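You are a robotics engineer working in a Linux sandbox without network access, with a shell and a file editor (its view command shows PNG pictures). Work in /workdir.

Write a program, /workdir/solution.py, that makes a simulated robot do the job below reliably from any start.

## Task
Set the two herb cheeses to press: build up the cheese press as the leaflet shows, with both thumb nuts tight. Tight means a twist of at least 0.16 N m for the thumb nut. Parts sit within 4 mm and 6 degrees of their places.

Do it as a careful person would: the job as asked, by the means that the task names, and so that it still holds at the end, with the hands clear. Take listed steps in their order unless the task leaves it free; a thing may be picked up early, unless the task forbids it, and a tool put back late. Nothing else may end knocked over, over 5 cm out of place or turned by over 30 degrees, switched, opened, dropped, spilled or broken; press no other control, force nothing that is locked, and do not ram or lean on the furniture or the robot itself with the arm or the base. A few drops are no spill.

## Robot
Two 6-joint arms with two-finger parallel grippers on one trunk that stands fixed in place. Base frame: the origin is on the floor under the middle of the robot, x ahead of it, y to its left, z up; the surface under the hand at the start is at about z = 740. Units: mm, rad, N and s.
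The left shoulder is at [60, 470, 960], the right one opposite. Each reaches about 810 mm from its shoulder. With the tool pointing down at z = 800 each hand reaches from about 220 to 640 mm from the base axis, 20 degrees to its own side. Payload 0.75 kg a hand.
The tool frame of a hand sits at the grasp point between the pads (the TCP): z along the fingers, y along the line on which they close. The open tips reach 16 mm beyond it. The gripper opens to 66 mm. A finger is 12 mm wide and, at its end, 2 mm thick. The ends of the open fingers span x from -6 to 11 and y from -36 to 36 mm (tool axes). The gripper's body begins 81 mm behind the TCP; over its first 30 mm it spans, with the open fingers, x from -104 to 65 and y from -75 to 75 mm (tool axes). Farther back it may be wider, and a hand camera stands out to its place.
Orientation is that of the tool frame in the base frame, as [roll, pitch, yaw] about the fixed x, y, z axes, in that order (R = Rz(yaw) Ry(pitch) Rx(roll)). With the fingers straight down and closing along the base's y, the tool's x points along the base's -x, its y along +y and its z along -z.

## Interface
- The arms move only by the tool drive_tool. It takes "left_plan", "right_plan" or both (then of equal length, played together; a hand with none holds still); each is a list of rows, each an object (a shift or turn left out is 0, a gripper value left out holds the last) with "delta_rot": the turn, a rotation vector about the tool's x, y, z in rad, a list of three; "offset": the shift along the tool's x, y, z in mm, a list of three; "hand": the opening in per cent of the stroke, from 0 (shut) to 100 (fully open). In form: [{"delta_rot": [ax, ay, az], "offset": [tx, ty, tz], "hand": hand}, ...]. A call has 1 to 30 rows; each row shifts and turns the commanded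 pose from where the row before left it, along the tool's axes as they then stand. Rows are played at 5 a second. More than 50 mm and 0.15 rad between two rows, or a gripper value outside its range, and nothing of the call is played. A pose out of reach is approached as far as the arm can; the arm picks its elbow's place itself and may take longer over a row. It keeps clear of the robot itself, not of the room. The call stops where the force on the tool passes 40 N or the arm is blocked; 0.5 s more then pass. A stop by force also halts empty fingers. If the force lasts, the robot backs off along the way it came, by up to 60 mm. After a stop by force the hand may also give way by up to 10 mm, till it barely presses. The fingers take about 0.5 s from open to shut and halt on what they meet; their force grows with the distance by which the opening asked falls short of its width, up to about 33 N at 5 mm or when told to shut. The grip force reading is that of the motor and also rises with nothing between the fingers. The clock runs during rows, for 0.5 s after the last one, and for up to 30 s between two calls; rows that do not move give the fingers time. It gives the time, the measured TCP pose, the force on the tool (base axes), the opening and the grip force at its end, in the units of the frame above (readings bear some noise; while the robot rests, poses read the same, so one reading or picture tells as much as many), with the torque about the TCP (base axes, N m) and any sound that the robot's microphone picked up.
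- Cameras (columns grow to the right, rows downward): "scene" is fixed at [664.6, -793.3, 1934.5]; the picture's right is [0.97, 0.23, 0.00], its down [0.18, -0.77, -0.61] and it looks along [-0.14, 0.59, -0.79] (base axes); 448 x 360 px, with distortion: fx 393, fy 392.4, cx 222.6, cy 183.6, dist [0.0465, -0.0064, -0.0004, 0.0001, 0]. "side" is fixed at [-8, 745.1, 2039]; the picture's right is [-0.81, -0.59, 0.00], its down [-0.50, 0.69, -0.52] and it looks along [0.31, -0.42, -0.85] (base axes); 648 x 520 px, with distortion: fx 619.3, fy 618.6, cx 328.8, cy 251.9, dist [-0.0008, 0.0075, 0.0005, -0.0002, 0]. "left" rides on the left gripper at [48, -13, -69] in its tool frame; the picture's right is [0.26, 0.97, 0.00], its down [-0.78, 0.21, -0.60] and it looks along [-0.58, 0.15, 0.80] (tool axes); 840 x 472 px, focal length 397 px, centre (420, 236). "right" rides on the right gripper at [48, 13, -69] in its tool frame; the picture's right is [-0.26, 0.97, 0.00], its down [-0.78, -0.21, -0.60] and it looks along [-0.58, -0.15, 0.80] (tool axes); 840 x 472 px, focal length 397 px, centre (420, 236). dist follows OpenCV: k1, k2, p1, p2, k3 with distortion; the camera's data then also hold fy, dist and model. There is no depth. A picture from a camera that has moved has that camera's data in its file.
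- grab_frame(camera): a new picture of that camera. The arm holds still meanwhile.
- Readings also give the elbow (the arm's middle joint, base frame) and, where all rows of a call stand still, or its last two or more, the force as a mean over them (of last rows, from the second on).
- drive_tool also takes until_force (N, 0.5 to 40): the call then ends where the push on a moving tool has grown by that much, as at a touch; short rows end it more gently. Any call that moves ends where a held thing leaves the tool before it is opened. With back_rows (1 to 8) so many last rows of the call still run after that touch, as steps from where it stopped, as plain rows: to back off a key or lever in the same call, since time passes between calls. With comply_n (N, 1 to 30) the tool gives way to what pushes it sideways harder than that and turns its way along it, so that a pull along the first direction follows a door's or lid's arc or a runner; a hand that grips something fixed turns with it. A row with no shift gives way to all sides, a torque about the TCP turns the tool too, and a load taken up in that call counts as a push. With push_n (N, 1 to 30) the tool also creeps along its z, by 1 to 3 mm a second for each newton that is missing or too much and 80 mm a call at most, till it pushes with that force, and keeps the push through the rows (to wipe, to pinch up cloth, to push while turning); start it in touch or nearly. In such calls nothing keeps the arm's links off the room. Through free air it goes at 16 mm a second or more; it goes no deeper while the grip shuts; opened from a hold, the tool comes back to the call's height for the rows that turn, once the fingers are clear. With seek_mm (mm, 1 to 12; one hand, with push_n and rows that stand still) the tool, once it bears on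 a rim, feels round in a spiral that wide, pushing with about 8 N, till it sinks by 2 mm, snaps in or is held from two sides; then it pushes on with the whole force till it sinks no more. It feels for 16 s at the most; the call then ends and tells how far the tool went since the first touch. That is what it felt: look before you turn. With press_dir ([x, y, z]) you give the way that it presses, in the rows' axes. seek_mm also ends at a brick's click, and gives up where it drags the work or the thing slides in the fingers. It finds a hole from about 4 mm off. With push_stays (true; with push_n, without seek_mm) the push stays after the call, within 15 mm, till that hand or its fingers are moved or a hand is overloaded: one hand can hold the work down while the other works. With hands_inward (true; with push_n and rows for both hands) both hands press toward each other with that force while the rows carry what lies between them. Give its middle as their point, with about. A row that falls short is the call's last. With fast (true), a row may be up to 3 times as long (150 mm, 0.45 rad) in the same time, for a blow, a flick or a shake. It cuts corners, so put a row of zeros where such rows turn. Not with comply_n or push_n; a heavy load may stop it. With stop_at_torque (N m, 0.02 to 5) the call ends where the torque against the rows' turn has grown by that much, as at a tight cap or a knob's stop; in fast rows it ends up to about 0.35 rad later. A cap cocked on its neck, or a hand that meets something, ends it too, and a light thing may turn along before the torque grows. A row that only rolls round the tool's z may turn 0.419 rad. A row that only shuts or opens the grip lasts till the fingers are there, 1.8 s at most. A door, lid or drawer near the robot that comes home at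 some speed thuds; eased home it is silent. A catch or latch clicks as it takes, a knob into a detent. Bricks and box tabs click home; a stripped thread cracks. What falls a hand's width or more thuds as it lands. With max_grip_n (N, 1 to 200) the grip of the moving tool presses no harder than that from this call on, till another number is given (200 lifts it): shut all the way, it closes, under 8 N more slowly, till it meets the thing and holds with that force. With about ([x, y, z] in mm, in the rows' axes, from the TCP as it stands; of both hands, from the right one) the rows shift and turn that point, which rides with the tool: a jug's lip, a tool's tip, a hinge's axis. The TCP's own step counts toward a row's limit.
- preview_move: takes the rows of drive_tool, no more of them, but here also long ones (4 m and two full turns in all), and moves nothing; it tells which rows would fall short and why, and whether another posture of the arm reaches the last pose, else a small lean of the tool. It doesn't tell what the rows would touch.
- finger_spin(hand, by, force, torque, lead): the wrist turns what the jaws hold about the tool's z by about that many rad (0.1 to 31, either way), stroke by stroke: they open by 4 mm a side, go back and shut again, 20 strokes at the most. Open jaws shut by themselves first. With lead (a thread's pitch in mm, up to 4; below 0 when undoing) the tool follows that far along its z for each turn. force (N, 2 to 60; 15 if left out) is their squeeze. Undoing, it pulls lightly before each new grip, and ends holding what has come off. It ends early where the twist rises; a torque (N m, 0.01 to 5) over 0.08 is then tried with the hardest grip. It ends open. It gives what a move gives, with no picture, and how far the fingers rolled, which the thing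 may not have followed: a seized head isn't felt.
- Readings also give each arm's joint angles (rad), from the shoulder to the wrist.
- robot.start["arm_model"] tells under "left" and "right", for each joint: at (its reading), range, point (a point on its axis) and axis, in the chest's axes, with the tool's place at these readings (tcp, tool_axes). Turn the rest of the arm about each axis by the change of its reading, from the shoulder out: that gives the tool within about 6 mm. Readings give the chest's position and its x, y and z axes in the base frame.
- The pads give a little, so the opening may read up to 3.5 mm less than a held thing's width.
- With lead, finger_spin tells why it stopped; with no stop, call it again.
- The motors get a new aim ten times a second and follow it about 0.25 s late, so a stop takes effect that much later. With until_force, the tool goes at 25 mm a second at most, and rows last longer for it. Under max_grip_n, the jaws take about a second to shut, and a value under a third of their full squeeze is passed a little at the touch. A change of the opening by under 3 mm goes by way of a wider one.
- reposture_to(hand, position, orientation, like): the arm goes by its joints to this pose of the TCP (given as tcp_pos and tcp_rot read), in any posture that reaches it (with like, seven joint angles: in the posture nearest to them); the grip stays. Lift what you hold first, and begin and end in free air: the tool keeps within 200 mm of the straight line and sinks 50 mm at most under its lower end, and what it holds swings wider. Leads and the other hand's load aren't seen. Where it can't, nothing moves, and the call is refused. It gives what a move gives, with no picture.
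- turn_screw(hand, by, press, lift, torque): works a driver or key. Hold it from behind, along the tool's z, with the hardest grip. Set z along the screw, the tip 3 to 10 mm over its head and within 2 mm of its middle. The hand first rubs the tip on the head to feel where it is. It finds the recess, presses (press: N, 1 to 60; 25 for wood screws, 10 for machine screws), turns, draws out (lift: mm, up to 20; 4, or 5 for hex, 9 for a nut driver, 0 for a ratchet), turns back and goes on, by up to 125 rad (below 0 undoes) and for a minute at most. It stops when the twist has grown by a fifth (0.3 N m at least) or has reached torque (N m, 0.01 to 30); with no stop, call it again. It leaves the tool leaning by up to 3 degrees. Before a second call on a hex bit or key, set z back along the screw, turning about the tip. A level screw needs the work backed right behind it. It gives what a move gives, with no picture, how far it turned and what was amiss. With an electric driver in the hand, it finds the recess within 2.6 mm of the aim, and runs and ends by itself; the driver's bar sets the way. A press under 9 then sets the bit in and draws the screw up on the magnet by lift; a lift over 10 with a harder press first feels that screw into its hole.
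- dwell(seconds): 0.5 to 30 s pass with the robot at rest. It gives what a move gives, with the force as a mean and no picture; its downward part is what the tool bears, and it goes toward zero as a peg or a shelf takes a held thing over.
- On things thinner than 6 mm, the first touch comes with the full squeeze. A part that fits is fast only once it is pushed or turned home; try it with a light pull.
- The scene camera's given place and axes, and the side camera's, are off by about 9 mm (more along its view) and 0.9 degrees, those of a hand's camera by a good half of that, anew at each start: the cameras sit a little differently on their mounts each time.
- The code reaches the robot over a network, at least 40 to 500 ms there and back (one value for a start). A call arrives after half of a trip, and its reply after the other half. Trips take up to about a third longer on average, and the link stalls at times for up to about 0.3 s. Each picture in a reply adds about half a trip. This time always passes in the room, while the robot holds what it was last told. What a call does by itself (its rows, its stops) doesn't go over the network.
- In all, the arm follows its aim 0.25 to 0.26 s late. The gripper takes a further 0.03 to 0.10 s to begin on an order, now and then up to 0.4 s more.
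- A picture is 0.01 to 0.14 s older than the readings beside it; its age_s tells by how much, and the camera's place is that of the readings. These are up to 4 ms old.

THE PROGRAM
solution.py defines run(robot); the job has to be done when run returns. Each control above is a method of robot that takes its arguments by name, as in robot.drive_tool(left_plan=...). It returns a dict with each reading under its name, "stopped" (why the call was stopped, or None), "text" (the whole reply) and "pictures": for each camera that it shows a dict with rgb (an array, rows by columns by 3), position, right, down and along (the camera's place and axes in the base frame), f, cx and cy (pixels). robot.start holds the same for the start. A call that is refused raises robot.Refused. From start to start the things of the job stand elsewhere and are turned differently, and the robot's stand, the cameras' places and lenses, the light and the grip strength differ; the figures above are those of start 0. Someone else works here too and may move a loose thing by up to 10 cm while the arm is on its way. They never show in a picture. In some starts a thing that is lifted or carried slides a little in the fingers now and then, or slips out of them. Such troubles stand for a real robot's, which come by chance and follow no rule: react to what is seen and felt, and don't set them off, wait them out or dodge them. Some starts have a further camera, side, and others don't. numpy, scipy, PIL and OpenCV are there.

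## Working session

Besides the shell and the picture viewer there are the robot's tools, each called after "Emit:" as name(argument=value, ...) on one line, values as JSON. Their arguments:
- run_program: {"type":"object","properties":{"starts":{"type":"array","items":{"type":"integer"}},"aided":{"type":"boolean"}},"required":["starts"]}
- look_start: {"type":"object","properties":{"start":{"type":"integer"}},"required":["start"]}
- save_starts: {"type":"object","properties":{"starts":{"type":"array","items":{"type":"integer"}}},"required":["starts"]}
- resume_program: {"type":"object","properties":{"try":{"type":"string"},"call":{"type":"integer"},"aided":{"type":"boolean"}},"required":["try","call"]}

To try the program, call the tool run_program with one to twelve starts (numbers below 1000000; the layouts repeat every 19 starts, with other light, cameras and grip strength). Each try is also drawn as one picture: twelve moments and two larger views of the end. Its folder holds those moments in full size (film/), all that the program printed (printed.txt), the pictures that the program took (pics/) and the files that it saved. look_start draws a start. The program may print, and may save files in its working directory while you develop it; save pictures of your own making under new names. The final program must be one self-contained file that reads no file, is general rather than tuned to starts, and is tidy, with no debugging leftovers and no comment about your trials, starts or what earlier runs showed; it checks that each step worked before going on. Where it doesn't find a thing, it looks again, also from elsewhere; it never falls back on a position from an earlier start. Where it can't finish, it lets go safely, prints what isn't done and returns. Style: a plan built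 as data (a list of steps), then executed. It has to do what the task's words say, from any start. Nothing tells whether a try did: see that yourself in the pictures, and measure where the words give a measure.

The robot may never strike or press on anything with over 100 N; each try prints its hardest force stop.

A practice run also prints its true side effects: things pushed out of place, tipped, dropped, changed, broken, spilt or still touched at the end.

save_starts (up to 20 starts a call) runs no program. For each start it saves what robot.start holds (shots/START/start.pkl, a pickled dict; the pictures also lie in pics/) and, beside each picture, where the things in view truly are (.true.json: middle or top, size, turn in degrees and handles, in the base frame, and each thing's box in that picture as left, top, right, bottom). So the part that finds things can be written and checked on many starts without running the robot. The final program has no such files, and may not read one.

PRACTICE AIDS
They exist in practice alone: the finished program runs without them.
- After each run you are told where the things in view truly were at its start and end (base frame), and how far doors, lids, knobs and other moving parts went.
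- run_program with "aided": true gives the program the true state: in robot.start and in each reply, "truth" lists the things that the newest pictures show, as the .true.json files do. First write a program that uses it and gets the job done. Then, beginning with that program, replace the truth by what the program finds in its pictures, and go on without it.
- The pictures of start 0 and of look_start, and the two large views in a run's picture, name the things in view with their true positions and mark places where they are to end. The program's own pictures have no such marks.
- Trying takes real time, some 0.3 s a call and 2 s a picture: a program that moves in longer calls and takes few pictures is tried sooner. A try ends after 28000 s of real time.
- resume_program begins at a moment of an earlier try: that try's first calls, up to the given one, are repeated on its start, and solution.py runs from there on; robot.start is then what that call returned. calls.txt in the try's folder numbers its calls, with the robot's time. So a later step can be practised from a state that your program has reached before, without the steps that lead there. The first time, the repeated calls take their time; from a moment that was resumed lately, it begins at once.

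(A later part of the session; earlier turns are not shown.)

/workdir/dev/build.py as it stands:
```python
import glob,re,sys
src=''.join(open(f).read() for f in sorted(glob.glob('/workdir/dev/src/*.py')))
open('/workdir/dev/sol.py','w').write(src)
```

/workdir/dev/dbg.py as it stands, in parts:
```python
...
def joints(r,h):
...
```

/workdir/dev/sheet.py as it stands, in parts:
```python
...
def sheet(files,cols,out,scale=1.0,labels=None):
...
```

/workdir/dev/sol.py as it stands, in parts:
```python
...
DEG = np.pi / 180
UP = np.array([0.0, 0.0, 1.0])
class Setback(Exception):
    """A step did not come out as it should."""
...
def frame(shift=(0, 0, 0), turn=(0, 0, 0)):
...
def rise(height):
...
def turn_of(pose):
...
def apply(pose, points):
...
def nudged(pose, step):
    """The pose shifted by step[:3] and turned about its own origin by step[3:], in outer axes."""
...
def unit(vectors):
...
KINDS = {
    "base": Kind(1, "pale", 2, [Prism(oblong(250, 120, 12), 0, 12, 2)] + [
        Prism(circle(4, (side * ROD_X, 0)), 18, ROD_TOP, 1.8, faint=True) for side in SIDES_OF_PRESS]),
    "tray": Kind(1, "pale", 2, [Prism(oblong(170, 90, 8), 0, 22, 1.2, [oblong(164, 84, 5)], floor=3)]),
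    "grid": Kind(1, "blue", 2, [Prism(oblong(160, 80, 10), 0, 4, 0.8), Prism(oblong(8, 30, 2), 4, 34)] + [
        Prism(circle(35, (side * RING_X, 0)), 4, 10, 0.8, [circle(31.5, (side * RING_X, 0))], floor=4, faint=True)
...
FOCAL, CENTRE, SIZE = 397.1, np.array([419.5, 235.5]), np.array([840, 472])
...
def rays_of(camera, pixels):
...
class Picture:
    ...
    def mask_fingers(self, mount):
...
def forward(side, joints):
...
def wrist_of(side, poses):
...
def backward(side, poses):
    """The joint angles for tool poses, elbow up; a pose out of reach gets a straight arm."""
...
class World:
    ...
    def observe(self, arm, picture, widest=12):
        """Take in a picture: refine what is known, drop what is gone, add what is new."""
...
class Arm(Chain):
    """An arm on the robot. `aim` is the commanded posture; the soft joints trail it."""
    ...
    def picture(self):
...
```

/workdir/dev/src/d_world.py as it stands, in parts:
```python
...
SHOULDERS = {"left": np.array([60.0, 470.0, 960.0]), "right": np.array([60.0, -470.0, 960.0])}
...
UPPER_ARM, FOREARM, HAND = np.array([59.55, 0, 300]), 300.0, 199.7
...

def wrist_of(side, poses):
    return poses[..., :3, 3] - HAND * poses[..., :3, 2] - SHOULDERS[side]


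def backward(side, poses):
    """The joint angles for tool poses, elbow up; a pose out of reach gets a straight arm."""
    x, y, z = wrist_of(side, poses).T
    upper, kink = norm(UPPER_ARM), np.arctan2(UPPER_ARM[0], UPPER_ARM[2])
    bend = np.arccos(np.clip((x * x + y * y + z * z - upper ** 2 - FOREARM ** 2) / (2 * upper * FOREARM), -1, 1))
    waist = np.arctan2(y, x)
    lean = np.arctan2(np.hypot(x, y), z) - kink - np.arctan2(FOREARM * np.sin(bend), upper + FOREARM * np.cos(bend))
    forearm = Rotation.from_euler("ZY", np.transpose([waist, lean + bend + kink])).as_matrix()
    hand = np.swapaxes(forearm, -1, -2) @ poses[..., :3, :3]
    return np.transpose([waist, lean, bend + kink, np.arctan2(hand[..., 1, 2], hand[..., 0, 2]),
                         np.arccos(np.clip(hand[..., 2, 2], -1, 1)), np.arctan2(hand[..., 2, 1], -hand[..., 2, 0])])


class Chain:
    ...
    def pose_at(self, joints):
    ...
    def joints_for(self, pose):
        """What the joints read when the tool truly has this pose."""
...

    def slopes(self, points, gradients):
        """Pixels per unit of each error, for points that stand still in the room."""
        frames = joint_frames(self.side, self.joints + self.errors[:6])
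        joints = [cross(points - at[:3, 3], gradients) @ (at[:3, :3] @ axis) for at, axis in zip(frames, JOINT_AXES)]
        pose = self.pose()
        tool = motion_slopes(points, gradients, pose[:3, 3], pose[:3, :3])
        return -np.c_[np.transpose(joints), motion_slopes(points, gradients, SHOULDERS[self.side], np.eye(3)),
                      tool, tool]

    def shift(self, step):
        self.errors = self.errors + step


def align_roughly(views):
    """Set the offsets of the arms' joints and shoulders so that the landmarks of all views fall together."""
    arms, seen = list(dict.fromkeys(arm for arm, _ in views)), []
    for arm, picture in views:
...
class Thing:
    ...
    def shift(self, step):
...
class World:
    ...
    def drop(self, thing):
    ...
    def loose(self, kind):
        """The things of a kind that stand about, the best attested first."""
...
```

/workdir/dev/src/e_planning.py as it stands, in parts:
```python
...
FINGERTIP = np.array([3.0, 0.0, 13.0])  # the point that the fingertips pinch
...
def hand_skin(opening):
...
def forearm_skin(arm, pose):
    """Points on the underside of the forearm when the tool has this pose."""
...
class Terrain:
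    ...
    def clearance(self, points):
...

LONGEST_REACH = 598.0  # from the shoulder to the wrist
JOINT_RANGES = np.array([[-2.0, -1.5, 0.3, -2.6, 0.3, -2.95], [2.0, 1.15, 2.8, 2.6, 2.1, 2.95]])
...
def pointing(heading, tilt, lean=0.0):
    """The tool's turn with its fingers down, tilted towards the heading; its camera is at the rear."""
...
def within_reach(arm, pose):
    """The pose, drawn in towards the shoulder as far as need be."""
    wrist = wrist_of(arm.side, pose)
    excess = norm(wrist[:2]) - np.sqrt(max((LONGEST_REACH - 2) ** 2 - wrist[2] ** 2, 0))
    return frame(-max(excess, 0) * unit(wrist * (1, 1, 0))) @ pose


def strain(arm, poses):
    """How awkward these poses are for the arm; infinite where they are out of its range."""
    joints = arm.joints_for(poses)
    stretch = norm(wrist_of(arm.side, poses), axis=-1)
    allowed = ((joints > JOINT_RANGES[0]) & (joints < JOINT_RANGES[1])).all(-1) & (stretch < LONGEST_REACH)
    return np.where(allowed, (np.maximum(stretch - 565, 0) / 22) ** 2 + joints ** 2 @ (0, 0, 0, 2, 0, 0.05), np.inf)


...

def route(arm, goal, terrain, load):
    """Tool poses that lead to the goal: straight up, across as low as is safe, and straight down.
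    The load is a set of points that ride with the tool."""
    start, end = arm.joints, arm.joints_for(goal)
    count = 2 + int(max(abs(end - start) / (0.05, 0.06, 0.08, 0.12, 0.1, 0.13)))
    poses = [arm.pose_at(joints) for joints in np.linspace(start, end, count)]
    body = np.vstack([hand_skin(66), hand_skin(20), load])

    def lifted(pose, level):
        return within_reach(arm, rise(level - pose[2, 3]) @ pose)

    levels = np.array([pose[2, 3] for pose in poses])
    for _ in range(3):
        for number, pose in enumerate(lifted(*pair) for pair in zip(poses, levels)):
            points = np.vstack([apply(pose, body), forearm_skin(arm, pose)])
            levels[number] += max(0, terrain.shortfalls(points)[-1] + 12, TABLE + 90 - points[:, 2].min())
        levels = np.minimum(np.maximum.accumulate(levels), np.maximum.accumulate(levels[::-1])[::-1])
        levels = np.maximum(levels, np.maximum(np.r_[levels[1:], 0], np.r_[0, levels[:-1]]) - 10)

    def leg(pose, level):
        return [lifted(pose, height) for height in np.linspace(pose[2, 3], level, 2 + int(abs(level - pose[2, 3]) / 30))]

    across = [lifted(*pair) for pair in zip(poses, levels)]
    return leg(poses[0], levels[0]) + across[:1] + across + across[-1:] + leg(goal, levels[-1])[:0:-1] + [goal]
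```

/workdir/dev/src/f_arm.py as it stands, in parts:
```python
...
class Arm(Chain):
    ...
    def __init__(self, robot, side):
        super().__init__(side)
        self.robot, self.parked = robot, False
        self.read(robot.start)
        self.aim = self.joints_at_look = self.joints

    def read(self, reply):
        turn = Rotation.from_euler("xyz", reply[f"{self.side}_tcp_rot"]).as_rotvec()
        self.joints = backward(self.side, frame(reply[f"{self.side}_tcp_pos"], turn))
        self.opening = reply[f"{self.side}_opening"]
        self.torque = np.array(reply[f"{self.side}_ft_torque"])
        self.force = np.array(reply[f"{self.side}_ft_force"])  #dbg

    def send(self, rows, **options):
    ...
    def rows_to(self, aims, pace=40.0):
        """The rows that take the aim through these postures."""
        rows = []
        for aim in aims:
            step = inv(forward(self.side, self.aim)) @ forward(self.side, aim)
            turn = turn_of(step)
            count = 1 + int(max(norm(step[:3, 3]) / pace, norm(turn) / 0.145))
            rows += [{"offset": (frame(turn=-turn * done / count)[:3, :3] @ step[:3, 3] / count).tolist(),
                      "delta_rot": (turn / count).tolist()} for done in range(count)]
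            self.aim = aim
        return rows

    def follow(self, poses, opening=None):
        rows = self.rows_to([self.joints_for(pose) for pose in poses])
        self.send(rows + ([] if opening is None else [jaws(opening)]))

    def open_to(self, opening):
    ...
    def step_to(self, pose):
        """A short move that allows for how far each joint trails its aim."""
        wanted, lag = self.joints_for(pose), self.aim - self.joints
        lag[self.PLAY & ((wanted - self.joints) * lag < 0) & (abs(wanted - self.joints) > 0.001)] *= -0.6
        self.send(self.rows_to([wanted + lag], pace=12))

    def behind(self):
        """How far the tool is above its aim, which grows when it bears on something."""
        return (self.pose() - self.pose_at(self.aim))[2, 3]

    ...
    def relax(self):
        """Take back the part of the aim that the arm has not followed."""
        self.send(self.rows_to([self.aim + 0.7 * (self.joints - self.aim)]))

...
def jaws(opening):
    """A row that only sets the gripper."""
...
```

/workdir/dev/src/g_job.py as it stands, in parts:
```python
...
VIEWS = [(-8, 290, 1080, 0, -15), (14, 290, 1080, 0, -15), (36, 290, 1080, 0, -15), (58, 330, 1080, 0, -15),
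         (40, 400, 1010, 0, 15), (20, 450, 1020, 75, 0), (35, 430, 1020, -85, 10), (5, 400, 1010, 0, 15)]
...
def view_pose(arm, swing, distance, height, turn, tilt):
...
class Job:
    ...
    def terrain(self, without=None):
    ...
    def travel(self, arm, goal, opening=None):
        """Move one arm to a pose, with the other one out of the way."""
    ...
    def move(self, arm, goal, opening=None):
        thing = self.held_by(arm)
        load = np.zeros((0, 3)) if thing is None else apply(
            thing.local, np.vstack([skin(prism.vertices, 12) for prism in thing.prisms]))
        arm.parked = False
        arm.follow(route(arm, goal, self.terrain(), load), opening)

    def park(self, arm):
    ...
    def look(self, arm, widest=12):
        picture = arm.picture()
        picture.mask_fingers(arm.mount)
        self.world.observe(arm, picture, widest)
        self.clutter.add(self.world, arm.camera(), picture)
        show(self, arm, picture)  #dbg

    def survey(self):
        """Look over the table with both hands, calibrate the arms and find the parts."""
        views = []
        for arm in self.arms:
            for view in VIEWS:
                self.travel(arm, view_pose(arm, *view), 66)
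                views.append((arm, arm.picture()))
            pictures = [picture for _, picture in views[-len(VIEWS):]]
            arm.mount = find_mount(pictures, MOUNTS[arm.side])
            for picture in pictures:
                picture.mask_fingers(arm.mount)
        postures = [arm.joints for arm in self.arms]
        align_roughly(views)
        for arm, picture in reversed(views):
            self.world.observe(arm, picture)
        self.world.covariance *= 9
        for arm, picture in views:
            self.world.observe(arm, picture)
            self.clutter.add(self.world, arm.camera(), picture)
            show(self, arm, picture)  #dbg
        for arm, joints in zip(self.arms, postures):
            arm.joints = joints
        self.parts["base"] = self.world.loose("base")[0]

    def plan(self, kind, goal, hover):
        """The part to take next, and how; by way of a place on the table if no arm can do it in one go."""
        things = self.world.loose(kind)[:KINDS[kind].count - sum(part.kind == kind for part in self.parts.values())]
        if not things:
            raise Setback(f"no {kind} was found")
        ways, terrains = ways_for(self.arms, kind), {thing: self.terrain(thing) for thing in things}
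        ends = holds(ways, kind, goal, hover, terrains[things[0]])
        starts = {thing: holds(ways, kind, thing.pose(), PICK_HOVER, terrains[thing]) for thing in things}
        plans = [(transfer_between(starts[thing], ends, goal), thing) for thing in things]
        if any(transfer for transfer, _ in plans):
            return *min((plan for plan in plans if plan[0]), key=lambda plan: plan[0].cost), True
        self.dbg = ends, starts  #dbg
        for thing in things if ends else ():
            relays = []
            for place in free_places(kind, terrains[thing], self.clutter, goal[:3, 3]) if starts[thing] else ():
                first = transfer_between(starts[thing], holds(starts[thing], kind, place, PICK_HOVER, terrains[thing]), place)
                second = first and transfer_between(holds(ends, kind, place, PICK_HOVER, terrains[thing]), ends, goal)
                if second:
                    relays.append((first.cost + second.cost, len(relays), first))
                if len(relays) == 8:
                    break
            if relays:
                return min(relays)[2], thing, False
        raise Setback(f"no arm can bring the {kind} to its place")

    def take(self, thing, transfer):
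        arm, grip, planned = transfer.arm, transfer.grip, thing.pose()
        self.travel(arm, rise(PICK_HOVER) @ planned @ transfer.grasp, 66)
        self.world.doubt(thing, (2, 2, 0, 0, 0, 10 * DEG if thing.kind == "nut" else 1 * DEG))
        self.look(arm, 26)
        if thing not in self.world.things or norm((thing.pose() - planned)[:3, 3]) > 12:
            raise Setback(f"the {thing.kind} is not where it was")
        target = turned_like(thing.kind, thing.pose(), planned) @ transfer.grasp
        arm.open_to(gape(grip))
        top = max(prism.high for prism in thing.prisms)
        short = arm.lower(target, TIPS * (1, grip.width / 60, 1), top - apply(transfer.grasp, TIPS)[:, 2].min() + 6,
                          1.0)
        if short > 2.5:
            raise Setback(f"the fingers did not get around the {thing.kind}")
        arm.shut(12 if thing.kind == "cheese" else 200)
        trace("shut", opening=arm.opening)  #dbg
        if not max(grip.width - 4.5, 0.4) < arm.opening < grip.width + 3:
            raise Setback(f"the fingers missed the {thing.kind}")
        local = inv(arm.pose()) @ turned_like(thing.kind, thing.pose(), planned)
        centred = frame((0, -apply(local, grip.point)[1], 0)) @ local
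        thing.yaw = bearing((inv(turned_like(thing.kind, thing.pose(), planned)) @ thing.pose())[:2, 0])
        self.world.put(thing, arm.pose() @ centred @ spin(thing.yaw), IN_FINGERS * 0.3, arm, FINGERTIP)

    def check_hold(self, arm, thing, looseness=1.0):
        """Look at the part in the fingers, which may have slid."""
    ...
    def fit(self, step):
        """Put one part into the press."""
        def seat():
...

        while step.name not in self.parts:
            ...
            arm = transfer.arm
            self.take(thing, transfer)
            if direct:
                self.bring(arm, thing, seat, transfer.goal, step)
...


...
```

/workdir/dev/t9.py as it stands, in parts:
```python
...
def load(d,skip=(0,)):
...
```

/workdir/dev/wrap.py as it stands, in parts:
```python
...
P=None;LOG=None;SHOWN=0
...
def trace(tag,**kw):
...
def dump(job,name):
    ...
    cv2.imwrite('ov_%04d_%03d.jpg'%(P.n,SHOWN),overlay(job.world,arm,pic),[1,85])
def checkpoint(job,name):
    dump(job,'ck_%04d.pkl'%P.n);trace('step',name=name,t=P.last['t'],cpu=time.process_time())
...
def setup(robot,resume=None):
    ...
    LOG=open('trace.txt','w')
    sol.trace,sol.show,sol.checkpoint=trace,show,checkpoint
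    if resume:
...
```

```bash
cd /workdir/dev; python - <<'EOF'
import re
p='src/e_planning.py';s=open(p).read()
s=s.replace('''def route(arm, goal''','''def vantages(arms, spot, distance, terrain):
    """Arms and tool poses from which the hand camera sees a spot, each from another side than the last."""
    options = []
    for arm, heading, tilt in itertools.product(arms, np.arange(16) * np.pi / 8, np.radians([-25, -10, 5, 20, 35])):
        camera = pointing(heading, tilt) @ arm.mount
        ray = unit(rays_of(camera, np.array([[CENTRE[0], 125]]))[0])
        pose = frame(spot - distance * ray - camera[:3, 3]) @ pointing(heading, tilt)
        cost = strain(arm, pose) + (np.arccos(-ray[2]) / (25 * DEG)) ** 2
        if cost < 12 and terrain.clearance(np.vstack([apply(pose, hand_skin(66)), forearm_skin(arm, pose)])) > 20:
            options.append([cost, arm, pose, heading])
    while options:
        _, arm, pose, heading = options.pop(int(np.argmin([option[0] for option in options])))
        yield arm, pose
        for option in options:
            option[0] += 3 * (option[1] is not arm) + 8 * max(0, np.cos(option[3] - heading))


def route(arm, goal''')
open(p,'w').write(s)
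p='src/d_world.py';s=open(p).read()
s=s.replace('''    def shift(self, step):
        self.local = nudged(self.local, step)
''','''    def shift(self, step):
        self.local = nudged(self.local, step)

    def seen(self):
        """Whether the last picture showed it where it is thought to be."""
        return self.sighting.share > 0.08 and self.sighting.coloured > 0.7 and self.sighting.sharp > 0.4
''')
open(p,'w').write(s)
p='src/f_arm.py';s=open(p).read()
s=s.replace('''        self.send(self.rows_to([wanted + lag], pace=12))
''','''        before = self.joints, self.aim  #dbg
        self.send(self.rows_to([wanted + lag], pace=12))
        trace("turn", want=1e3 * (wanted - before[0]), got=1e3 * (self.joints - before[0]), lag0=1e3 * (before[1] - before[0]), lag1=1e3 * (self.aim - self.joints))  #dbg
''')
open(p,'w').write(s)
p='src/g_job.py';s=open(p).read()
s=s.replace('''    def plan(self, kind, goal, hover):
        """The part to take next, and how; by way of a place on the table if no arm can do it in one go."""
        things = self.world.loose(kind)[:KINDS[kind].count - sum(part.kind == kind for part in self.parts.values())]
''','''    def inspect(self, spot, distance, count):
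        """Look at a spot from several sides."""
        for arm, pose in itertools.islice(vantages(self.arms, spot, distance, self.terrain()), count):
            self.travel(arm, pose, 66)
            self.look(arm)

    def to_fit(self, kind):
        return KINDS[kind].count - sum(part.kind == kind for part in self.parts.values())

    def search(self, kind, near=None):
        """Look about till all parts of a kind are accounted for, first where one was seen last."""
        views = [(arm, view_pose(arm, *view)) for arm in self.arms for view in VIEWS]
        if near is not None:
            views = [*itertools.islice(vantages(self.arms, near, 360, self.terrain()), 4), *views]
        for arm, pose in views:
            if len(self.world.loose(kind)) >= self.to_fit(kind):
                break
            self.travel(arm, pose, 66)
            self.look(arm)

    def plan(self, kind, goal, hover):
        """The part to take next, and how; by way of a place on the table if no arm can do it in one go."""
        things = self.world.loose(kind)[:self.to_fit(kind)]
''')
s=s.replace('''        if thing not in self.world.things or norm((thing.pose() - planned)[:3, 3]) > 12:
            raise Setback(f"the {thing.kind} is not where it was")
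''','''        trace("hover", sighting=thing.sighting, moved=(thing.pose() - planned)[:3, 3])  #dbg
        if not (thing in self.world.things and thing.seen()):
            if thing in self.world.things:
                self.world.drop(thing)
            self.search(thing.kind, planned[:3, 3])
            return False
        if norm((thing.pose() - planned)[:3, 3]) > 12:
            return False
''')
s=s.replace('''IN_FINGERS * 0.3, arm, FINGERTIP)
''','''IN_FINGERS * 0.3, arm, FINGERTIP)
        return True
''')
s=s.replace('''            self.take(thing, transfer)
            if direct:''','''            if not self.take(thing, transfer):
                continue
            if direct:''')
s=s.replace('''        self.parts["base"] = self.world.loose("base")[0]
''','''        self.parts["base"] = self.world.loose("base")[0]
        self.inspect(self.parts["base"].pose()[:3, 3] + 40 * UP, 320, 3)
''')
open(p,'w').write(s)
EOF
python build.py
```

```text
(no output)
```

Emit:
run_program(starts=[8])

```text
start 8: the program ran to its end; ended at 226 s after 86 calls; force stops 0; side effects: cp tray is still touched; picture: runs/016_start8/film.png
truly, at the start (base frame, mm): cheese press base middle [373.0, -13.0, 830.0], turned 47.0 degrees; whey tray middle [359.0, 313.0, 751.0], turned 4.0 degrees; draining grid middle [600.0, 244.0, 757.0], turned 16.0 degrees; pressing bar middle [671.0, -429.0, 748.0], turned -173.0 degrees; cheese mould middle [373.0, 441.0, 770.0], turned -70.0 degrees; herb cheese middle [492.0, -454.0, 763.0], turned -14.0 degrees; wooden follower middle [557.0, -176.0, 760.0], turned -84.0 degrees; press spring middle [534.0, -237.0, 758.0], turned 129.0 degrees; brass washer middle [535.0, -561.0, 743.0], turned 26.0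 degrees; cheese mould middle [607.0, 397.0, 770.0], turned -58.0 degrees; herb cheese middle [605.0, -537.0, 763.0], turned 178.0 degrees; wooden follower middle [613.0, -76.0, 760.0], turned -156.0 degrees; press spring middle [574.0, -343.0, 758.0], turned 113.0 degrees; brass washer middle [348.0, -349.0, 743.0], turned -177.0 degrees; thumb nut middle [297.0, -468.0, 749.0], turned 162.0 degrees; thumb nut middle [608.0, -255.0, 749.0], turned 62.0 degrees
truly, at the end (base frame, mm): cheese press base middle [365.0, -7.0, 830.0], turned 45.0 degrees; whey tray middle [392.0, -12.0, 773.0], turned -135.0 degrees; draining grid middle [600.0, 244.0, 757.0], turned 16.0 degrees; pressing bar middle [671.0, -429.0, 748.0], turned -173.0 degrees; cheese mould middle [373.0, 441.0, 770.0], turned -70.0 degrees; herb cheese middle [492.0, -454.0, 763.0], turned -14.0 degrees; wooden follower middle [557.0, -176.0, 760.0], turned -84.0 degrees; press spring middle [534.0, -237.0, 758.0], turned 129.0 degrees; brass washer middle [535.0, -561.0, 743.0], turned 26.0 degrees; cheese mould middle [607.0, 397.0, 770.0], turned -58.0 degrees; herb cheese middle [605.0, -537.0, 763.0], turned 178.0 degrees; wooden follower middle [613.0, -76.0, 760.0], turned -156.0 degrees; press spring middle [574.0, -343.0, 758.0], turned 113.0 degrees; brass washer middle [348.0, -349.0, 743.0], turned -177.0 degrees; thumb nut middle [297.0, -468.0, 749.0], turned 162.0 degrees; thumb nut middle [608.0, -255.0, 749.0], turned 62.0 degrees
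45 step name=tray t=149.80 cpu=26.56
45 plan arm=left cost=3.88 direct=True grip=((0 43.50 11) 3.14 3 0 0) tilt=0.00 at=[365.46 316.00 740.03]
47 hover sighting=(0.54 0.79 0.99 0.99) moved=[-0.36 -0.31 0.01]
62 shut opening=2.30
65 held sighting=(0.09 0.27 0.67 0.67) at=[3.88 -43.43 21.82] axis=[0.00 -0.00 -1.00]
70 held sighting=(0.10 0.14 0.15 0.00) at=[2.91 -43.49 22.41] axis=[0.02 -0.00 -1.00]
70 placed short=7.42 error=[14.82 102.04 7.17] tilt=2.71
73 held sighting=(0.10 0.30 0.69 0.69) at=[3.77 -43.46 21.67] axis=[-0.01 0.00 -1.00]
78 held sighting=(0.10 0.30 0.69 0.62) at=[4.30 -43.48 22.10] axis=[-0.02 -0.00 -1.00]
78 placed short=8.32 error=[18.86 79.69 8.05] tilt=1.47
81 held sighting=(0.10 0.33 0.69 0.69) at=[3.85 -43.46 21.72] axis=[-0.01 0.00 -1.00]
86 held sighting=(0.10 0.30 0.69 0.62) at=[4.30 -43.49 22.31] axis=[-0.02 -0.00 -1.00]
86 placed short=8.20 error=[18.43 73.90 7.83] tilt=1.05
Traceback (most recent call last):
  File "solution.py", line 12, in run
    job.fit(step)
    ~~~~~~~^^^^^^
  File "/workdir/dev/sol.py", line 1423, in fit
    self.bring(arm, thing, seat, transfer.goal, step)
    ~~~~~~~~~~^^^^^^^^^^^^^^^^^^^^^^^^^^^^^^^^^^^^^^^
  File "/workdir/dev/sol.py", line 1400, in bring
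    raise Setback(f"the {thing.kind} does not go into its place")
sol.Setback: the tray does not go into its place
```

```bash
cd /workdir/runs/016_start8; ls ov* | tail -11; python - <<'EOF'
import sys,glob;sys.path.insert(0,'/workdir/dev')
from sheet import sheet
f=sorted(glob.glob('ov*'))[-10:-4]
sheet(f,2,'/workdir/view/a.png',0.8,f)
EOF
grep -v turn trace.txt | sed -n 18,30p
```

```text
ov_0036_016.jpg
ov_0040_017.jpg
ov_0043_018.jpg
ov_0045_019.jpg
ov_0047_020.jpg
ov_0065_021.jpg
ov_0070_022.jpg
ov_0073_023.jpg
ov_0078_024.jpg
ov_0081_025.jpg
ov_0086_026.jpg
62 shut opening=2.30
65 held sighting=(0.09 0.27 0.67 0.67) at=[3.88 -43.43 21.82] axis=[0.00 -0.00 -1.00]
65 lower height=36.01 astray=27.45 behind=-10.78 force=[-2.60 2.80 -0.80]
66 lower height=17.70 astray=21.32 behind=-14.11 force=[1.20 -1.50 -0.30]
67 lower height=11.15 astray=25.33 behind=-17.33 force=[9.40 -9.40 1.20]
68 lower height=9.78 astray=41.13 behind=-13.69 force=[9.00 -4.40 2.40]
69 lower height=7.42 astray=106.23 behind=-5.22 force=[9.20 -13.50 0.00]
70 held sighting=(0.10 0.14 0.15 0.00) at=[2.91 -43.49 22.41] axis=[0.02 -0.00 -1.00]
70 placed short=7.42 error=[14.82 102.04 7.17] tilt=2.71
73 held sighting=(0.10 0.30 0.69 0.69) at=[3.77 -43.46 21.67] axis=[-0.01 0.00 -1.00]
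73 lower height=33.30 astray=28.83 behind=-13.38 force=[0.30 -1.00 -1.90]
74 lower height=16.62 astray=22.02 behind=-17.56 force=[-1.80 3.60 0.20]
75 lower height=11.59 astray=22.66 behind=-21.75 force=[3.40 -5.90 0.20]
```

View /workdir/view/a.png

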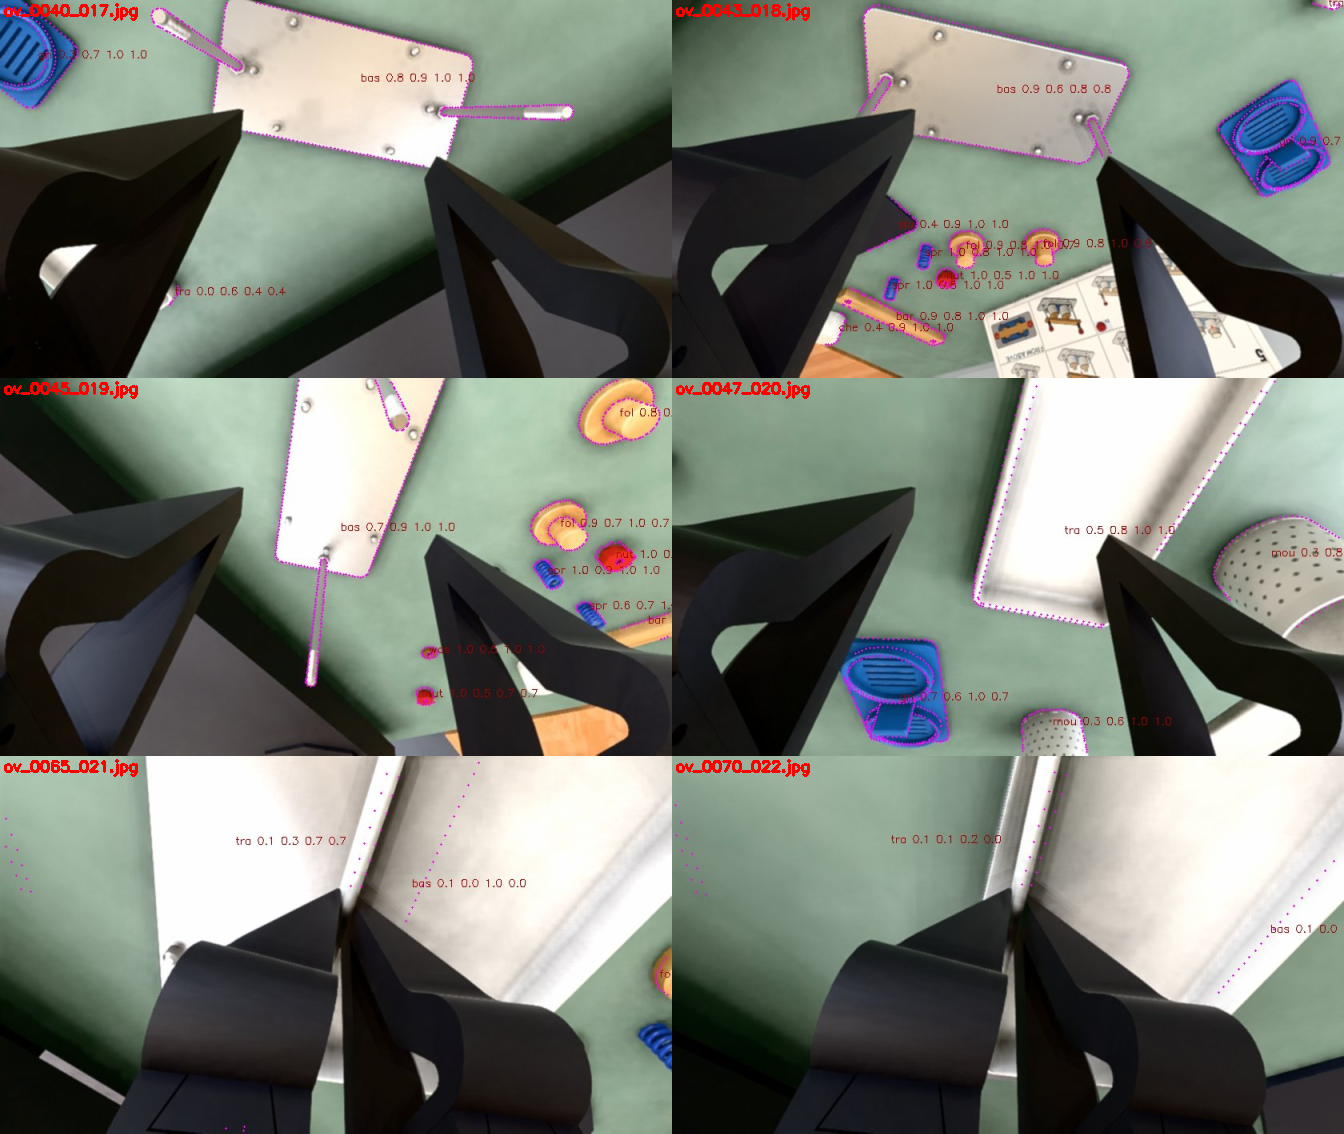

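```bash
cd /workdir/dev; ls ../runs/016_start8/pics | tail -4; grep turn ../runs/016_start8/trace.txt | head -22; python - <<'EOF'
p='wrap.py';s=open(p).read()
s=s.replace('''def checkpoint(''','''def before_look(job,arm,pic,widest):
    c,job.clutter=job.clutter,None
    job.dbg=(arm.side,pic.joints,pic.opening,pic.tint,widest)
    dump(job,'look_%04d.pkl'%P.n);job.clutter=c
def checkpoint(''')
s=s.replace("sol.trace,sol.show,sol.checkpoint=trace,show,checkpoint","sol.trace,sol.show,sol.checkpoint,sol.before_look=trace,show,checkpoint,before_look")
open(p,'w').write(s)
p='src/g_job.py';s=open(p).read()
s=s.replace('''        picture.mask_fingers(arm.mount)
        self.world.observe(arm, picture, widest)
''','''        picture.mask_fingers(arm.mount)
        before_look(self, arm, picture, widest)  #dbg
        self.world.observe(arm, picture, widest)
''')
open(p,'w').write(s)
EOF
python build.py; python - <<'EOF'
import sys;sys.path.insert(0,'/workdir/dev')
from dbg import *
for f in ('ck_0045.pkl','fail.pkl'):
    n,job=pickle.load(open('/workdir/runs/016_start8/'+f,'rb'))
    b=job.parts['base'].pose();print(b[:3,3],turn_of(b)/DEG)
    for a in job.arms: print(a.errors[:6]/DEG,a.errors[6:9],a.errors[12:15],a.errors[15:18]/DEG, a.joints, a.aim-a.joints)
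EOF
```

```text
105_left.json
105_left.png
110_left.json
110_left.png
49 turn want=[-1.86 57.72 17.00 -17.74 -74.30 8.73] got=[0.12 53.07 19.61 -8.61 -77.87 1.28] lag0=[1.34 -2.04 5.74 -19.49 -4.83 11.19] lag1=[-2.79 2.61 3.12 -28.62 -1.25 18.65]
50 turn want=[-2.00 22.58 -0.12 -9.39 -16.85 7.80] got=[-0.75 23.15 1.55 -8.29 -18.54 -0.19] lag0=[-2.79 2.61 3.12 -28.62 -1.25 18.65] lag1=[-4.04 2.05 1.45 -29.73 0.43 26.63]
51 turn want=[-1.25 6.19 -0.88 -1.21 -5.85 8.11] got=[0.08 8.21 -0.00 -3.36 -4.79 12.75] lag0=[-4.04 2.05 1.45 -29.73 0.43 26.63] lag1=[-5.38 0.02 0.57 -27.57 -0.62 21.99]
52 turn want=[-1.34 0.30 -0.63 2.12 -3.63 -4.60] got=[-0.61 0.98 -0.21 -0.88 1.45 -21.91] lag0=[-5.38 0.02 0.57 -27.57 -0.62 21.99] lag1=[-6.11 -0.66 0.14 -24.58 -5.70 4.12]
53 turn want=[-0.73 0.12 -0.34 2.98 -5.96 17.33] got=[0.14 2.46 0.05 5.97 -10.75 -3.23] lag0=[-6.11 -0.66 0.14 -24.58 -5.70 4.12] lag1=[-6.98 -2.99 -0.25 -27.56 -0.91 24.68]
54 turn want=[-0.88 6.55 0.46 -3.12 -4.95 20.73] got=[0.27 5.58 -0.09 -0.44 0.67 16.74] lag0=[-6.98 -2.99 -0.25 -27.56 -0.91 24.68] lag1=[-8.12 -2.02 0.31 -30.24 -6.53 28.67]
55 turn want=[-1.15 6.24 1.00 -2.76 -11.32 4.10] got=[-2.32 3.62 1.18 -3.25 -10.20 4.19] lag0=[-8.12 -2.02 0.31 -30.24 -6.53 28.67] lag1=[-6.96 0.59 0.12 -29.75 -7.65 28.57]
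56 turn want=[1.16 6.71 0.12 0.42 -5.53 -0.02] got=[6.09 6.55 -1.36 -2.74 -12.74 9.28] lag0=[-6.96 0.59 0.12 -29.75 -7.65 28.57] lag1=[-0.76 0.75 1.60 -26.59 -0.44 19.28]
57 turn want=[-4.94 8.46 2.02 3.02 -1.63 -9.13] got=[0.23 8.00 1.99 -1.50 -4.25 -24.36] lag0=[-0.76 0.75 1.60 -26.59 -0.44 19.28] lag1=[-5.93 1.21 1.64 -22.07 2.18 3.66]
58 turn want=[-5.18 12.72 0.62 4.32 -10.23 15.47] got=[0.09 14.26 -0.52 3.05 -1.62 3.18] lag0=[-5.93 1.21 1.64 -22.07 2.18 3.66] lag1=[-11.19 -0.33 2.77 -20.80 -6.43 15.96]
59 turn want=[-5.27 6.00 1.38 1.15 -16.38 12.45] got=[-8.02 8.25 -0.15 7.82 -14.20 2.13] lag0=[-11.19 -0.33 2.77 -20.80 -6.43 15.96] lag1=[-8.45 -2.58 4.30 -27.47 -8.60 26.27]
60 turn want=[2.74 4.71 1.66 -6.79 -9.28 10.46] got=[6.35 0.27 0.20 -2.96 -10.86 10.60] lag0=[-8.45 -2.58 4.30 -27.47 -8.60 26.27] lag1=[1.46 1.86 5.76 -31.30 -7.02 26.13]
61 turn want=[-3.61 4.44 1.46 -3.83 1.59 -0.14] got=[0.96 4.86 2.87 -1.74 -4.62 1.49] lag0=[1.46 1.86 5.76 -31.30 -7.02 26.13] lag1=[-5.45 1.45 4.35 -33.38 -0.81 24.51]
66 turn want=[-4.27 82.07 -119.28 -20.58 8.57 -2.41] got=[3.29 -3.13 63.20 -19.32 -88.14 -0.09] lag0=[-3.73 40.94 -118.95 -20.72 51.44 -1.00] lag1=[-11.29 126.14 -301.43 -21.98 148.15 -3.32]
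67 turn want=[-7.58 95.29 -182.48 -1.25 86.62 -2.31] got=[2.56 -36.29 95.02 -1.84 -57.25 -5.67] lag0=[-11.29 126.14 -301.43 -21.98 148.15 -3.32] lag1=[-21.43 257.73 -578.93 -21.39 292.02 0.04]
68 turn want=[-10.16 142.88 -277.50 0.59 132.58 3.39] got=[2.05 -142.70 288.71 1.11 -156.50 25.12] lag0=[-21.43 257.73 -578.93 -21.39 292.02 0.04] lag1=[-33.65 543.30 -1145.14 -21.91 581.09 -21.69]
69 turn want=[-12.22 288.76 -566.21 -0.52 285.90 -21.73] got=[-32.73 -282.71 564.27 3.67 -314.10 -1.09] lag0=[-33.65 543.30 -1145.14 -21.91 581.09 -21.69] lag1=[-13.14 1114.78 -2275.62 -26.10 1181.09 -42.33]
74 turn want=[10.66 73.60 -109.53 -42.28 0.96 -14.11] got=[9.47 -4.94 61.96 -33.52 -81.30 -9.28] lag0=[2.22 31.86 -109.53 -17.73 51.47 -4.58] lag1=[3.40 110.40 -281.02 -26.49 133.73 -9.41]
75 turn want=[1.17 85.87 -171.49 -8.75 74.92 -4.74] got=[2.89 -13.75 44.56 -11.14 -31.69 1.60] lag0=[3.40 110.40 -281.02 -26.49 133.73 -9.41] lag1=[1.69 210.02 -497.07 -24.10 240.34 -15.74]
76 turn want=[-1.73 111.69 -216.05 2.39 94.55 -6.19] got=[0.16 -122.89 247.22 -0.26 -144.91 3.51] lag0=[1.69 210.02 -497.07 -24.10 240.34 -15.74] lag1=[-2.90 444.60 -960.34 -21.45 479.80 -25.45]
77 turn want=[-1.89 236.85 -463.27 2.66 237.19 -9.68] got=[-6.35 -249.42 501.94 7.53 -261.97 14.35] lag0=[-2.90 444.60 -960.34 -21.45 479.80 -25.45] lag1=[1.56 930.87 -1925.55 -26.32 978.97 -49.48]
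82 turn want=[-2.54 74.52 -102.98 -8.43 0.46 6.98] got=[-0.02 4.66 42.56 -6.68 -73.80 8.96] lag0=[1.05 33.70 -102.68 -18.97 40.09 0.68] lag1=[-3.15 103.56 -248.21 -20.71 114.35 -1.30]
[377.75 -11.09 741.5 ] [-0.27  0.15 47.25]
[-0.61  0.06  0.09  1.49 -2.23  2.07] [-0.42  2.75  0.21] [ 0.37 -0.5   0.41] [-0.24 -0.17 -0.04] [-0.83  0.82  0.54 -0.09  1.85  1.46] [ 0.01 -0.01 -0.01 -0.03 -0.    0.01]
[-0.44  0.42 -0.69  1.47 -0.22 -1.58] [ 0.   -2.46  1.34] [ 0.73  0.51 -0.17] [ 0.06 -0.06  0.05] [-0.15 -0.33  1.99 -0.02  1.48  0.04] [-0.   -0.   -0.   -0.01  0.01  0.  ]
[377.75 -11.11 741.53] [-0.29  0.16 47.25]
[-0.6   0.04  0.17  1.46 -2.29  2.09] [-0.36  2.78  0.51] [ 0.28 -0.49  0.55] [-0.24 -0.15 -0.06] [-0.97  0.88  1.11 -0.04  1.18  1.34] [-0.01  0.9  -1.84 -0.02  0.93 -0.06]
[-0.44  0.43 -0.7   1.47 -0.21 -1.58] [-0.05 -2.48  1.34] [ 0.74  0.52 -0.18] [ 0.06 -0.06  0.05] [-0.15 -0.33  1.99 -0.02  1.48  0.04] [-0.   -0.   -0.   -0.01  0.01  0.  ]
```

```bash
cd /workdir; cp solution.py dev/main_sol.py; cat > solution.py <<'EOF'
import sys
sys.path.insert(0,'/workdir/dev')
import wrap,sol
from dbg import *
def run(robot):
    P,_=wrap.setup(robot,None)
    arm=Arm(P,'right')
    print(robot.preview_move(right_plan=[{'offset':[0,0,-1]}])['text'][:400])
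    def loop(name):
        q=np.array([0.5,0.3,1.3,0.,1.4,0.5]);L=[]
        for s in (1,-1):
            arm.send(arm.rows_to([q+s*0.06,q+s*0.03,q])+[{}]);L.append(1e3*(arm.aim-arm.joints))
        print(name,'centre',np.mean(L,0),'half',(L[1]-L[0])/2)
    arm.send(arm.rows_to([backward('right',rise(60)@arm.pose())]))
    loop('plain')
    M=forward('right',arm.aim)
    r=robot.reposture_to(hand='right',position=M[:3,3].tolist(),orientation=Rotation.from_matrix(M[:3,:3]).as_euler('xyz').tolist())
    print([l for l in r['text'].split('\n') if not l.startswith(('left_','right_','chest'))]);arm.read(r);print(1e3*(arm.aim-arm.joints))
    loop('after')
    for e in np.arange(0.9,0.2,-0.06):
        q=np.array([0.0,0.95-e/2,e,0,1.9-e/2,0]);rows=arm.rows_to([q]);r=robot.drive_tool(right_plan=rows+[{}]);arm.read(r)
        print('%.2f'%e,'%.1f'%norm(wrist_of('right',forward('right',q))),1e3*(arm.aim-arm.joints),r['right_joint angles'][3],[l[:150] for l in r['text'].split('\n') if not l.startswith(('left_','right_','chest','t:'))])
EOF
```

```text
(no output)
```

Emit:
run_program(starts=[8])

```text
start 8: the program ran to its end; ended at 28 s after 19 calls; force stops 0; side effects: none; picture: runs/017_start8/film.png
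truly, at the start (base frame, mm): cheese press base middle [373.0, -13.0, 830.0], turned 47.0 degrees; whey tray middle [359.0, 313.0, 751.0], turned 4.0 degrees; draining grid middle [600.0, 244.0, 757.0], turned 16.0 degrees; pressing bar middle [671.0, -429.0, 748.0], turned -173.0 degrees; cheese mould middle [373.0, 441.0, 770.0], turned -70.0 degrees; herb cheese middle [492.0, -454.0, 763.0], turned -14.0 degrees; wooden follower middle [557.0, -176.0, 760.0], turned -84.0 degrees; press spring middle [534.0, -237.0, 758.0], turned 129.0 degrees; brass washer middle [535.0, -561.0, 743.0], turned 26.0 degrees; cheese mould middle [607.0, 397.0, 770.0], turned -58.0 degrees; herb cheese middle [605.0, -537.0, 763.0], turned 178.0 degrees; wooden follower middle [613.0, -76.0, 760.0], turned -156.0 degrees; press spring middle [574.0, -343.0, 758.0], turned 113.0 degrees; brass washer middle [348.0, -349.0, 743.0], turned -177.0 degrees; thumb nut middle [297.0, -468.0, 749.0], turned 162.0 degrees; thumb nut middle [608.0, -255.0, 749.0], turned 62.0 degrees
truly, at the end (base frame, mm): cheese press base middle [373.0, -13.0, 830.0], turned 47.0 degrees; whey tray middle [359.0, 313.0, 751.0], turned 4.0 degrees; draining grid middle [600.0, 244.0, 757.0], turned 16.0 degrees; pressing bar middle [671.0, -429.0, 748.0], turned -173.0 degrees; cheese mould middle [373.0, 441.0, 770.0], turned -70.0 degrees; herb cheese middle [492.0, -454.0, 763.0], turned -14.0 degrees; wooden follower middle [557.0, -176.0, 760.0], turned -84.0 degrees; press spring middle [534.0, -237.0, 758.0], turned 129.0 degrees; brass washer middle [535.0, -561.0, 743.0], turned 26.0 degrees; cheese mould middle [607.0, 397.0, 770.0], turned -58.0 degrees; herb cheese middle [605.0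, -537.0, 763.0], turned 178.0 degrees; wooden follower middle [613.0, -76.0, 760.0], turned -156.0 degrees; press spring middle [574.0, -343.0, 758.0], turned 113.0 degrees; brass washer middle [348.0, -349.0, 743.0], turned -177.0 degrees; thumb nut middle [297.0, -468.0, 749.0], turned 162.0 degrees; thumb nut middle [608.0, -255.0, 749.0], turned 62.0 degrees
every row is in reach
plain centre [ 1.02 -4.65 -1.11 -0.57 -3.38  0.78] half [ 3.8  12.78  5.93 -1.06  0.72  7.5 ]
['t: 6.9']
[  5.67 -10.75  -3.31  -2.76  -6.89   8.5 ]
after centre [ -0.62 -18.14 -10.65  -0.52  -0.89   1.18] half [ 1.35 12.17  5.28  2.97  2.31  4.43]
0.90 568.7 [  1.15  -3.32 -31.54   1.37   8.26  -7.36] 0.93 ["right joints allow a turn about the tool's z of: [2.967, -2.967]"]
0.84 574.7 [  1.14  -3.78 -29.36   1.37   6.55  -7.33] 0.871 ["right joints allow a turn about the tool's z of: [2.967, -2.967]"]
0.78 580.2 [  1.13  -5.7  -25.16   1.37   4.26  -7.29] 0.808 ["right joints allow a turn about the tool's z of: [2.967, -2.967]"]
0.72 585.2 [  1.31  -6.97 -22.47   1.31   2.84  -7.07] 0.744 ["right joints allow a turn about the tool's z of: [2.967, -2.967]"]
0.66 589.6 [  1.31  -4.96 -26.7    0.79   5.07  -5.1 ] 0.686 ["right joints allow a turn about the tool's z of: [2.967, -2.967]"]
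0.60 593.5 [  1.3   -1.96 -31.95   0.79   7.31  -5.09] 0.632 ["right joints allow a turn about the tool's z of: [2.967, -2.967]"]
0.54 596.9 [  1.29  -5.68 -25.93   0.8    5.01  -5.07] 0.565 ["right joints allow a turn about the tool's z of: [2.967, -2.967]"]
0.48 599.8 [  1.29  -6.64 -22.49   0.8    2.54  -5.05] 0.506 ["right joints allow a turn about the tool's z of: [2.967, -2.967]"]
0.42 602.1 [  1.09  -4.9  -26.34   0.85   4.65  -5.21] 0.452 ["right joints allow a turn about the tool's z of: [2.967, -2.967]"]
0.36 603.8 [  1.66   0.13 -36.75   0.71  10.03  -4.67] 0.396 ["right joints allow a turn about the tool's z of: [2.967, -2.967]"]
0.30 605.0 [  1.46   6.83 -50.47   0.76  17.05  -4.83] 0.354 ["right joints allow a turn about the tool's z of: [2.967, -2.967]"]
0.24 605.7 [  1.08   2.69 -40.8    0.87  11.52  -5.15] 0.297 ["right joints allow a turn about the tool's z of: [2.967, -2.967]"]
```

```bash
cd /workdir/dev; python - <<'EOF'
p='src/d_world.py';s=open(p).read()
s=s.replace('''def wrist_of(side, poses):
    return poses[..., :3, 3] - HAND * poses[..., :3, 2] - SHOULDERS[side]


''','')
s=s.replace('''    x, y, z = wrist_of(side, poses).T
''','''    x, y, z = (poses[..., :3, 3] - HAND * poses[..., :3, 2] - SHOULDERS[side]).T
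''')
s=s.replace('''    def slopes(self, points, gradients):
''','''    def wrist(self, poses):
        """Where the wrist is, from the shoulder, when the tool has these poses."""
        return poses[..., :3, 3] - HAND * poses[..., :3, 2] - SHOULDERS[self.side] - self.errors[6:9]

    def slopes(self, points, gradients):
''')
open(p,'w').write(s)
p='src/e_planning.py';s=open(p).read()
s=s.replace('wrist_of(arm.side, ','arm.wrist(')
s=s.replace("LONGEST_REACH = 598.0","LONGEST_REACH = 600.0")
s=s.replace("(np.maximum(stretch - 565, 0) / 22) ** 2","(np.maximum(stretch - 560, 0) / 18) ** 2")
open(p,'w').write(s)
p='src/f_arm.py';s=open(p).read()
s=s.replace('''        self.robot, self.parked = robot, False
''','''        self.robot, self.parked, self.adrift = robot, False, True
        self.sag = np.zeros(6)
''')
s=s.replace('''                self.aim = self.joints
                raise''','''                self.aim, self.adrift = self.joints, True
                raise''')
s=s.replace('''        for aim in aims:
            step''','''        for aim in aims:
            aim = np.maximum(aim, (-9, -9, 0.3, -9, -9, -9))
            step''')
s=s.replace('''    def follow(self, poses, opening=None):
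        rows = self.rows_to([self.joints_for(pose) for pose in poses])
        self.send(rows + ([] if opening is None else [jaws(opening)]))
''','''    def anchor(self):
        """Rows only shift the aim, so after the start or a stop it is set outright once, in free air."""
        pose = forward(self.side, self.aim)
        self.read(self.robot.reposture_to(hand=self.side, position=pose[:3, 3].tolist(),
                                          orientation=Rotation.from_matrix(pose[:3, :3]).as_euler("xyz").tolist(),
                                          like=np.insert(self.aim, 2, 0).tolist()))
        self.adrift = False

    def follow(self, poses, opening=None):
        rows = self.rows_to([self.joints_for(pose) + self.sag for pose in poses])
        self.send(rows + ([] if opening is None else [jaws(opening)]))

    def learn_sag(self):
        self.sag += np.where(self.PLAY, 0, 0.3 * (self.aim - self.joints - self.sag))
''')
s=s.replace('''        wanted, lag = self.joints_for(pose), self.aim - self.joints
''','''        wanted, lag = self.joints_for(pose), np.clip(self.aim - self.joints, self.sag - 0.05, self.sag + 0.05)
''')
s=s.replace('''        return (self.pose() - self.pose_at(self.aim))[2, 3]''','''        return (self.pose() - self.pose_at(self.aim - self.sag))[2, 3]''')
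s=s.replace('''self.aim + 0.7 * (self.joints - self.aim)''','''self.aim + 0.7 * (self.joints + self.sag - self.aim)''')
s=s.replace('''        self.force = np''','''        self.readings = reply[f"{self.side}_joint angles"]  #dbg
        self.force = np''')
open(p,'w').write(s)
p='src/g_job.py';s=open(p).read()
s=s.replace('''        arm.follow(route(arm, goal, self.terrain(), load), opening)
''','''        if arm.adrift:
            arm.follow([within_reach(arm, rise(50) @ arm.pose())])
            arm.anchor()
        arm.follow(route(arm, goal, self.terrain(), load), opening)
        arm.learn_sag()
''')
open(p,'w').write(s)
EOF
python build.py; python - <<'EOF'
from dbg import *
r=pickle.load(open('/workdir/shots/0/start.pkl','rb'))
for h in SHOULDERS: print(joints(r,h),r[h+'_joint angles'])
import json
r=pickle.load(open('/workdir/shots/0/start.pkl','rb'))
for h in SHOULDERS: print([ (j['axis'],j['at']) for j in r['arm_model'][h]['joints']] if 'joints' in r['arm_model'][h] else r['arm_model'][h])
EOF
```

```text
[-1.05  0.21  1.28  0.    1.67 -1.04] [1.047, 0.213, 0.0, 1.285, 0.0, 1.667, 1.042]
[ 0.74  0.26  1.43 -0.    1.48  0.74] [0.742, 0.262, 0.0, 1.426, 0.0, 1.478, 0.737]
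{'at': [1.04737, 0.2138, 0.00017, 1.28386, 0.00035, 1.66644, 1.04266], 'range': [[-3.05433, 3.05433], [-1.81514, 1.22173], [0.0, 0.0], [0.03491, 3.10669], [-3.05433, 3.05433], [-1.8326, 2.19911], [-3.05433, 3.05433]], 'point': [[60.0, 470.0, -48.0], [60.0, 470.0, 0.0], [60.0, 470.0, 0.0], [120.9, 364.5, 280.5], [220.6, 191.7, 295.2], [270.5, 105.4, 302.5], [269.3, 107.4, 197.7]], 'axis': [[0.0, 0.0, -1.0], [0.8661, 0.4999, 0.0], [0.0, 0.0, 0.0], [0.8661, 0.4999, 0.0], [-0.4986, 0.8638, -0.0731], [0.8661, 0.4999, -0.0003], [0.0115, -0.0193, 0.9997]], 'slides': [False, False, False, False, False, False, False], 'tcp': [268.3, 109.2, 102.8], 'tool_axes': [[-0.9999, 0.0039, 0.0107], [0.0041, 0.9998, 0.0193], [-0.0107, 0.0193, -0.9998]]}
{'at': [0.74142, 0.26128, 0.0, 1.42628, 0.00087, 1.47777, 0.73653], 'range': [[-3.05433, 3.05433], [-1.81514, 1.22173], [0.0, 0.0], [0.03491, 3.10669], [-3.05433, 3.05433], [-1.8326, 2.19911], [-3.05433, 3.05433]], 'point': [[60.0, -470.0, -48.1], [60.0, -470.0, 0.0], [60.0, -470.0, 0.0], [159.6, -378.8, 274.4], [306.1, -244.7, 251.1], [379.3, -177.6, 239.5], [377.4, -179.2, 134.8]], 'axis': [[0.0, 0.0, 1.0], [-0.6753, 0.7376, 0.0], [0.0, 0.0, 0.0], [-0.6753, 0.7376, 0.0], [0.7325, 0.6707, -0.1165], [-0.6752, 0.7376, 0.0009], [-0.0181, -0.0154, -0.9997]], 'slides': [False, False, False, False, False, False, False], 'tcp': [375.8, -180.7, 39.8], 'tool_axes': [[-0.9998, -0.0038, 0.0174], [-0.0041, 0.9999, -0.0154], [-0.0173, -0.0154, -0.9997]]}
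```

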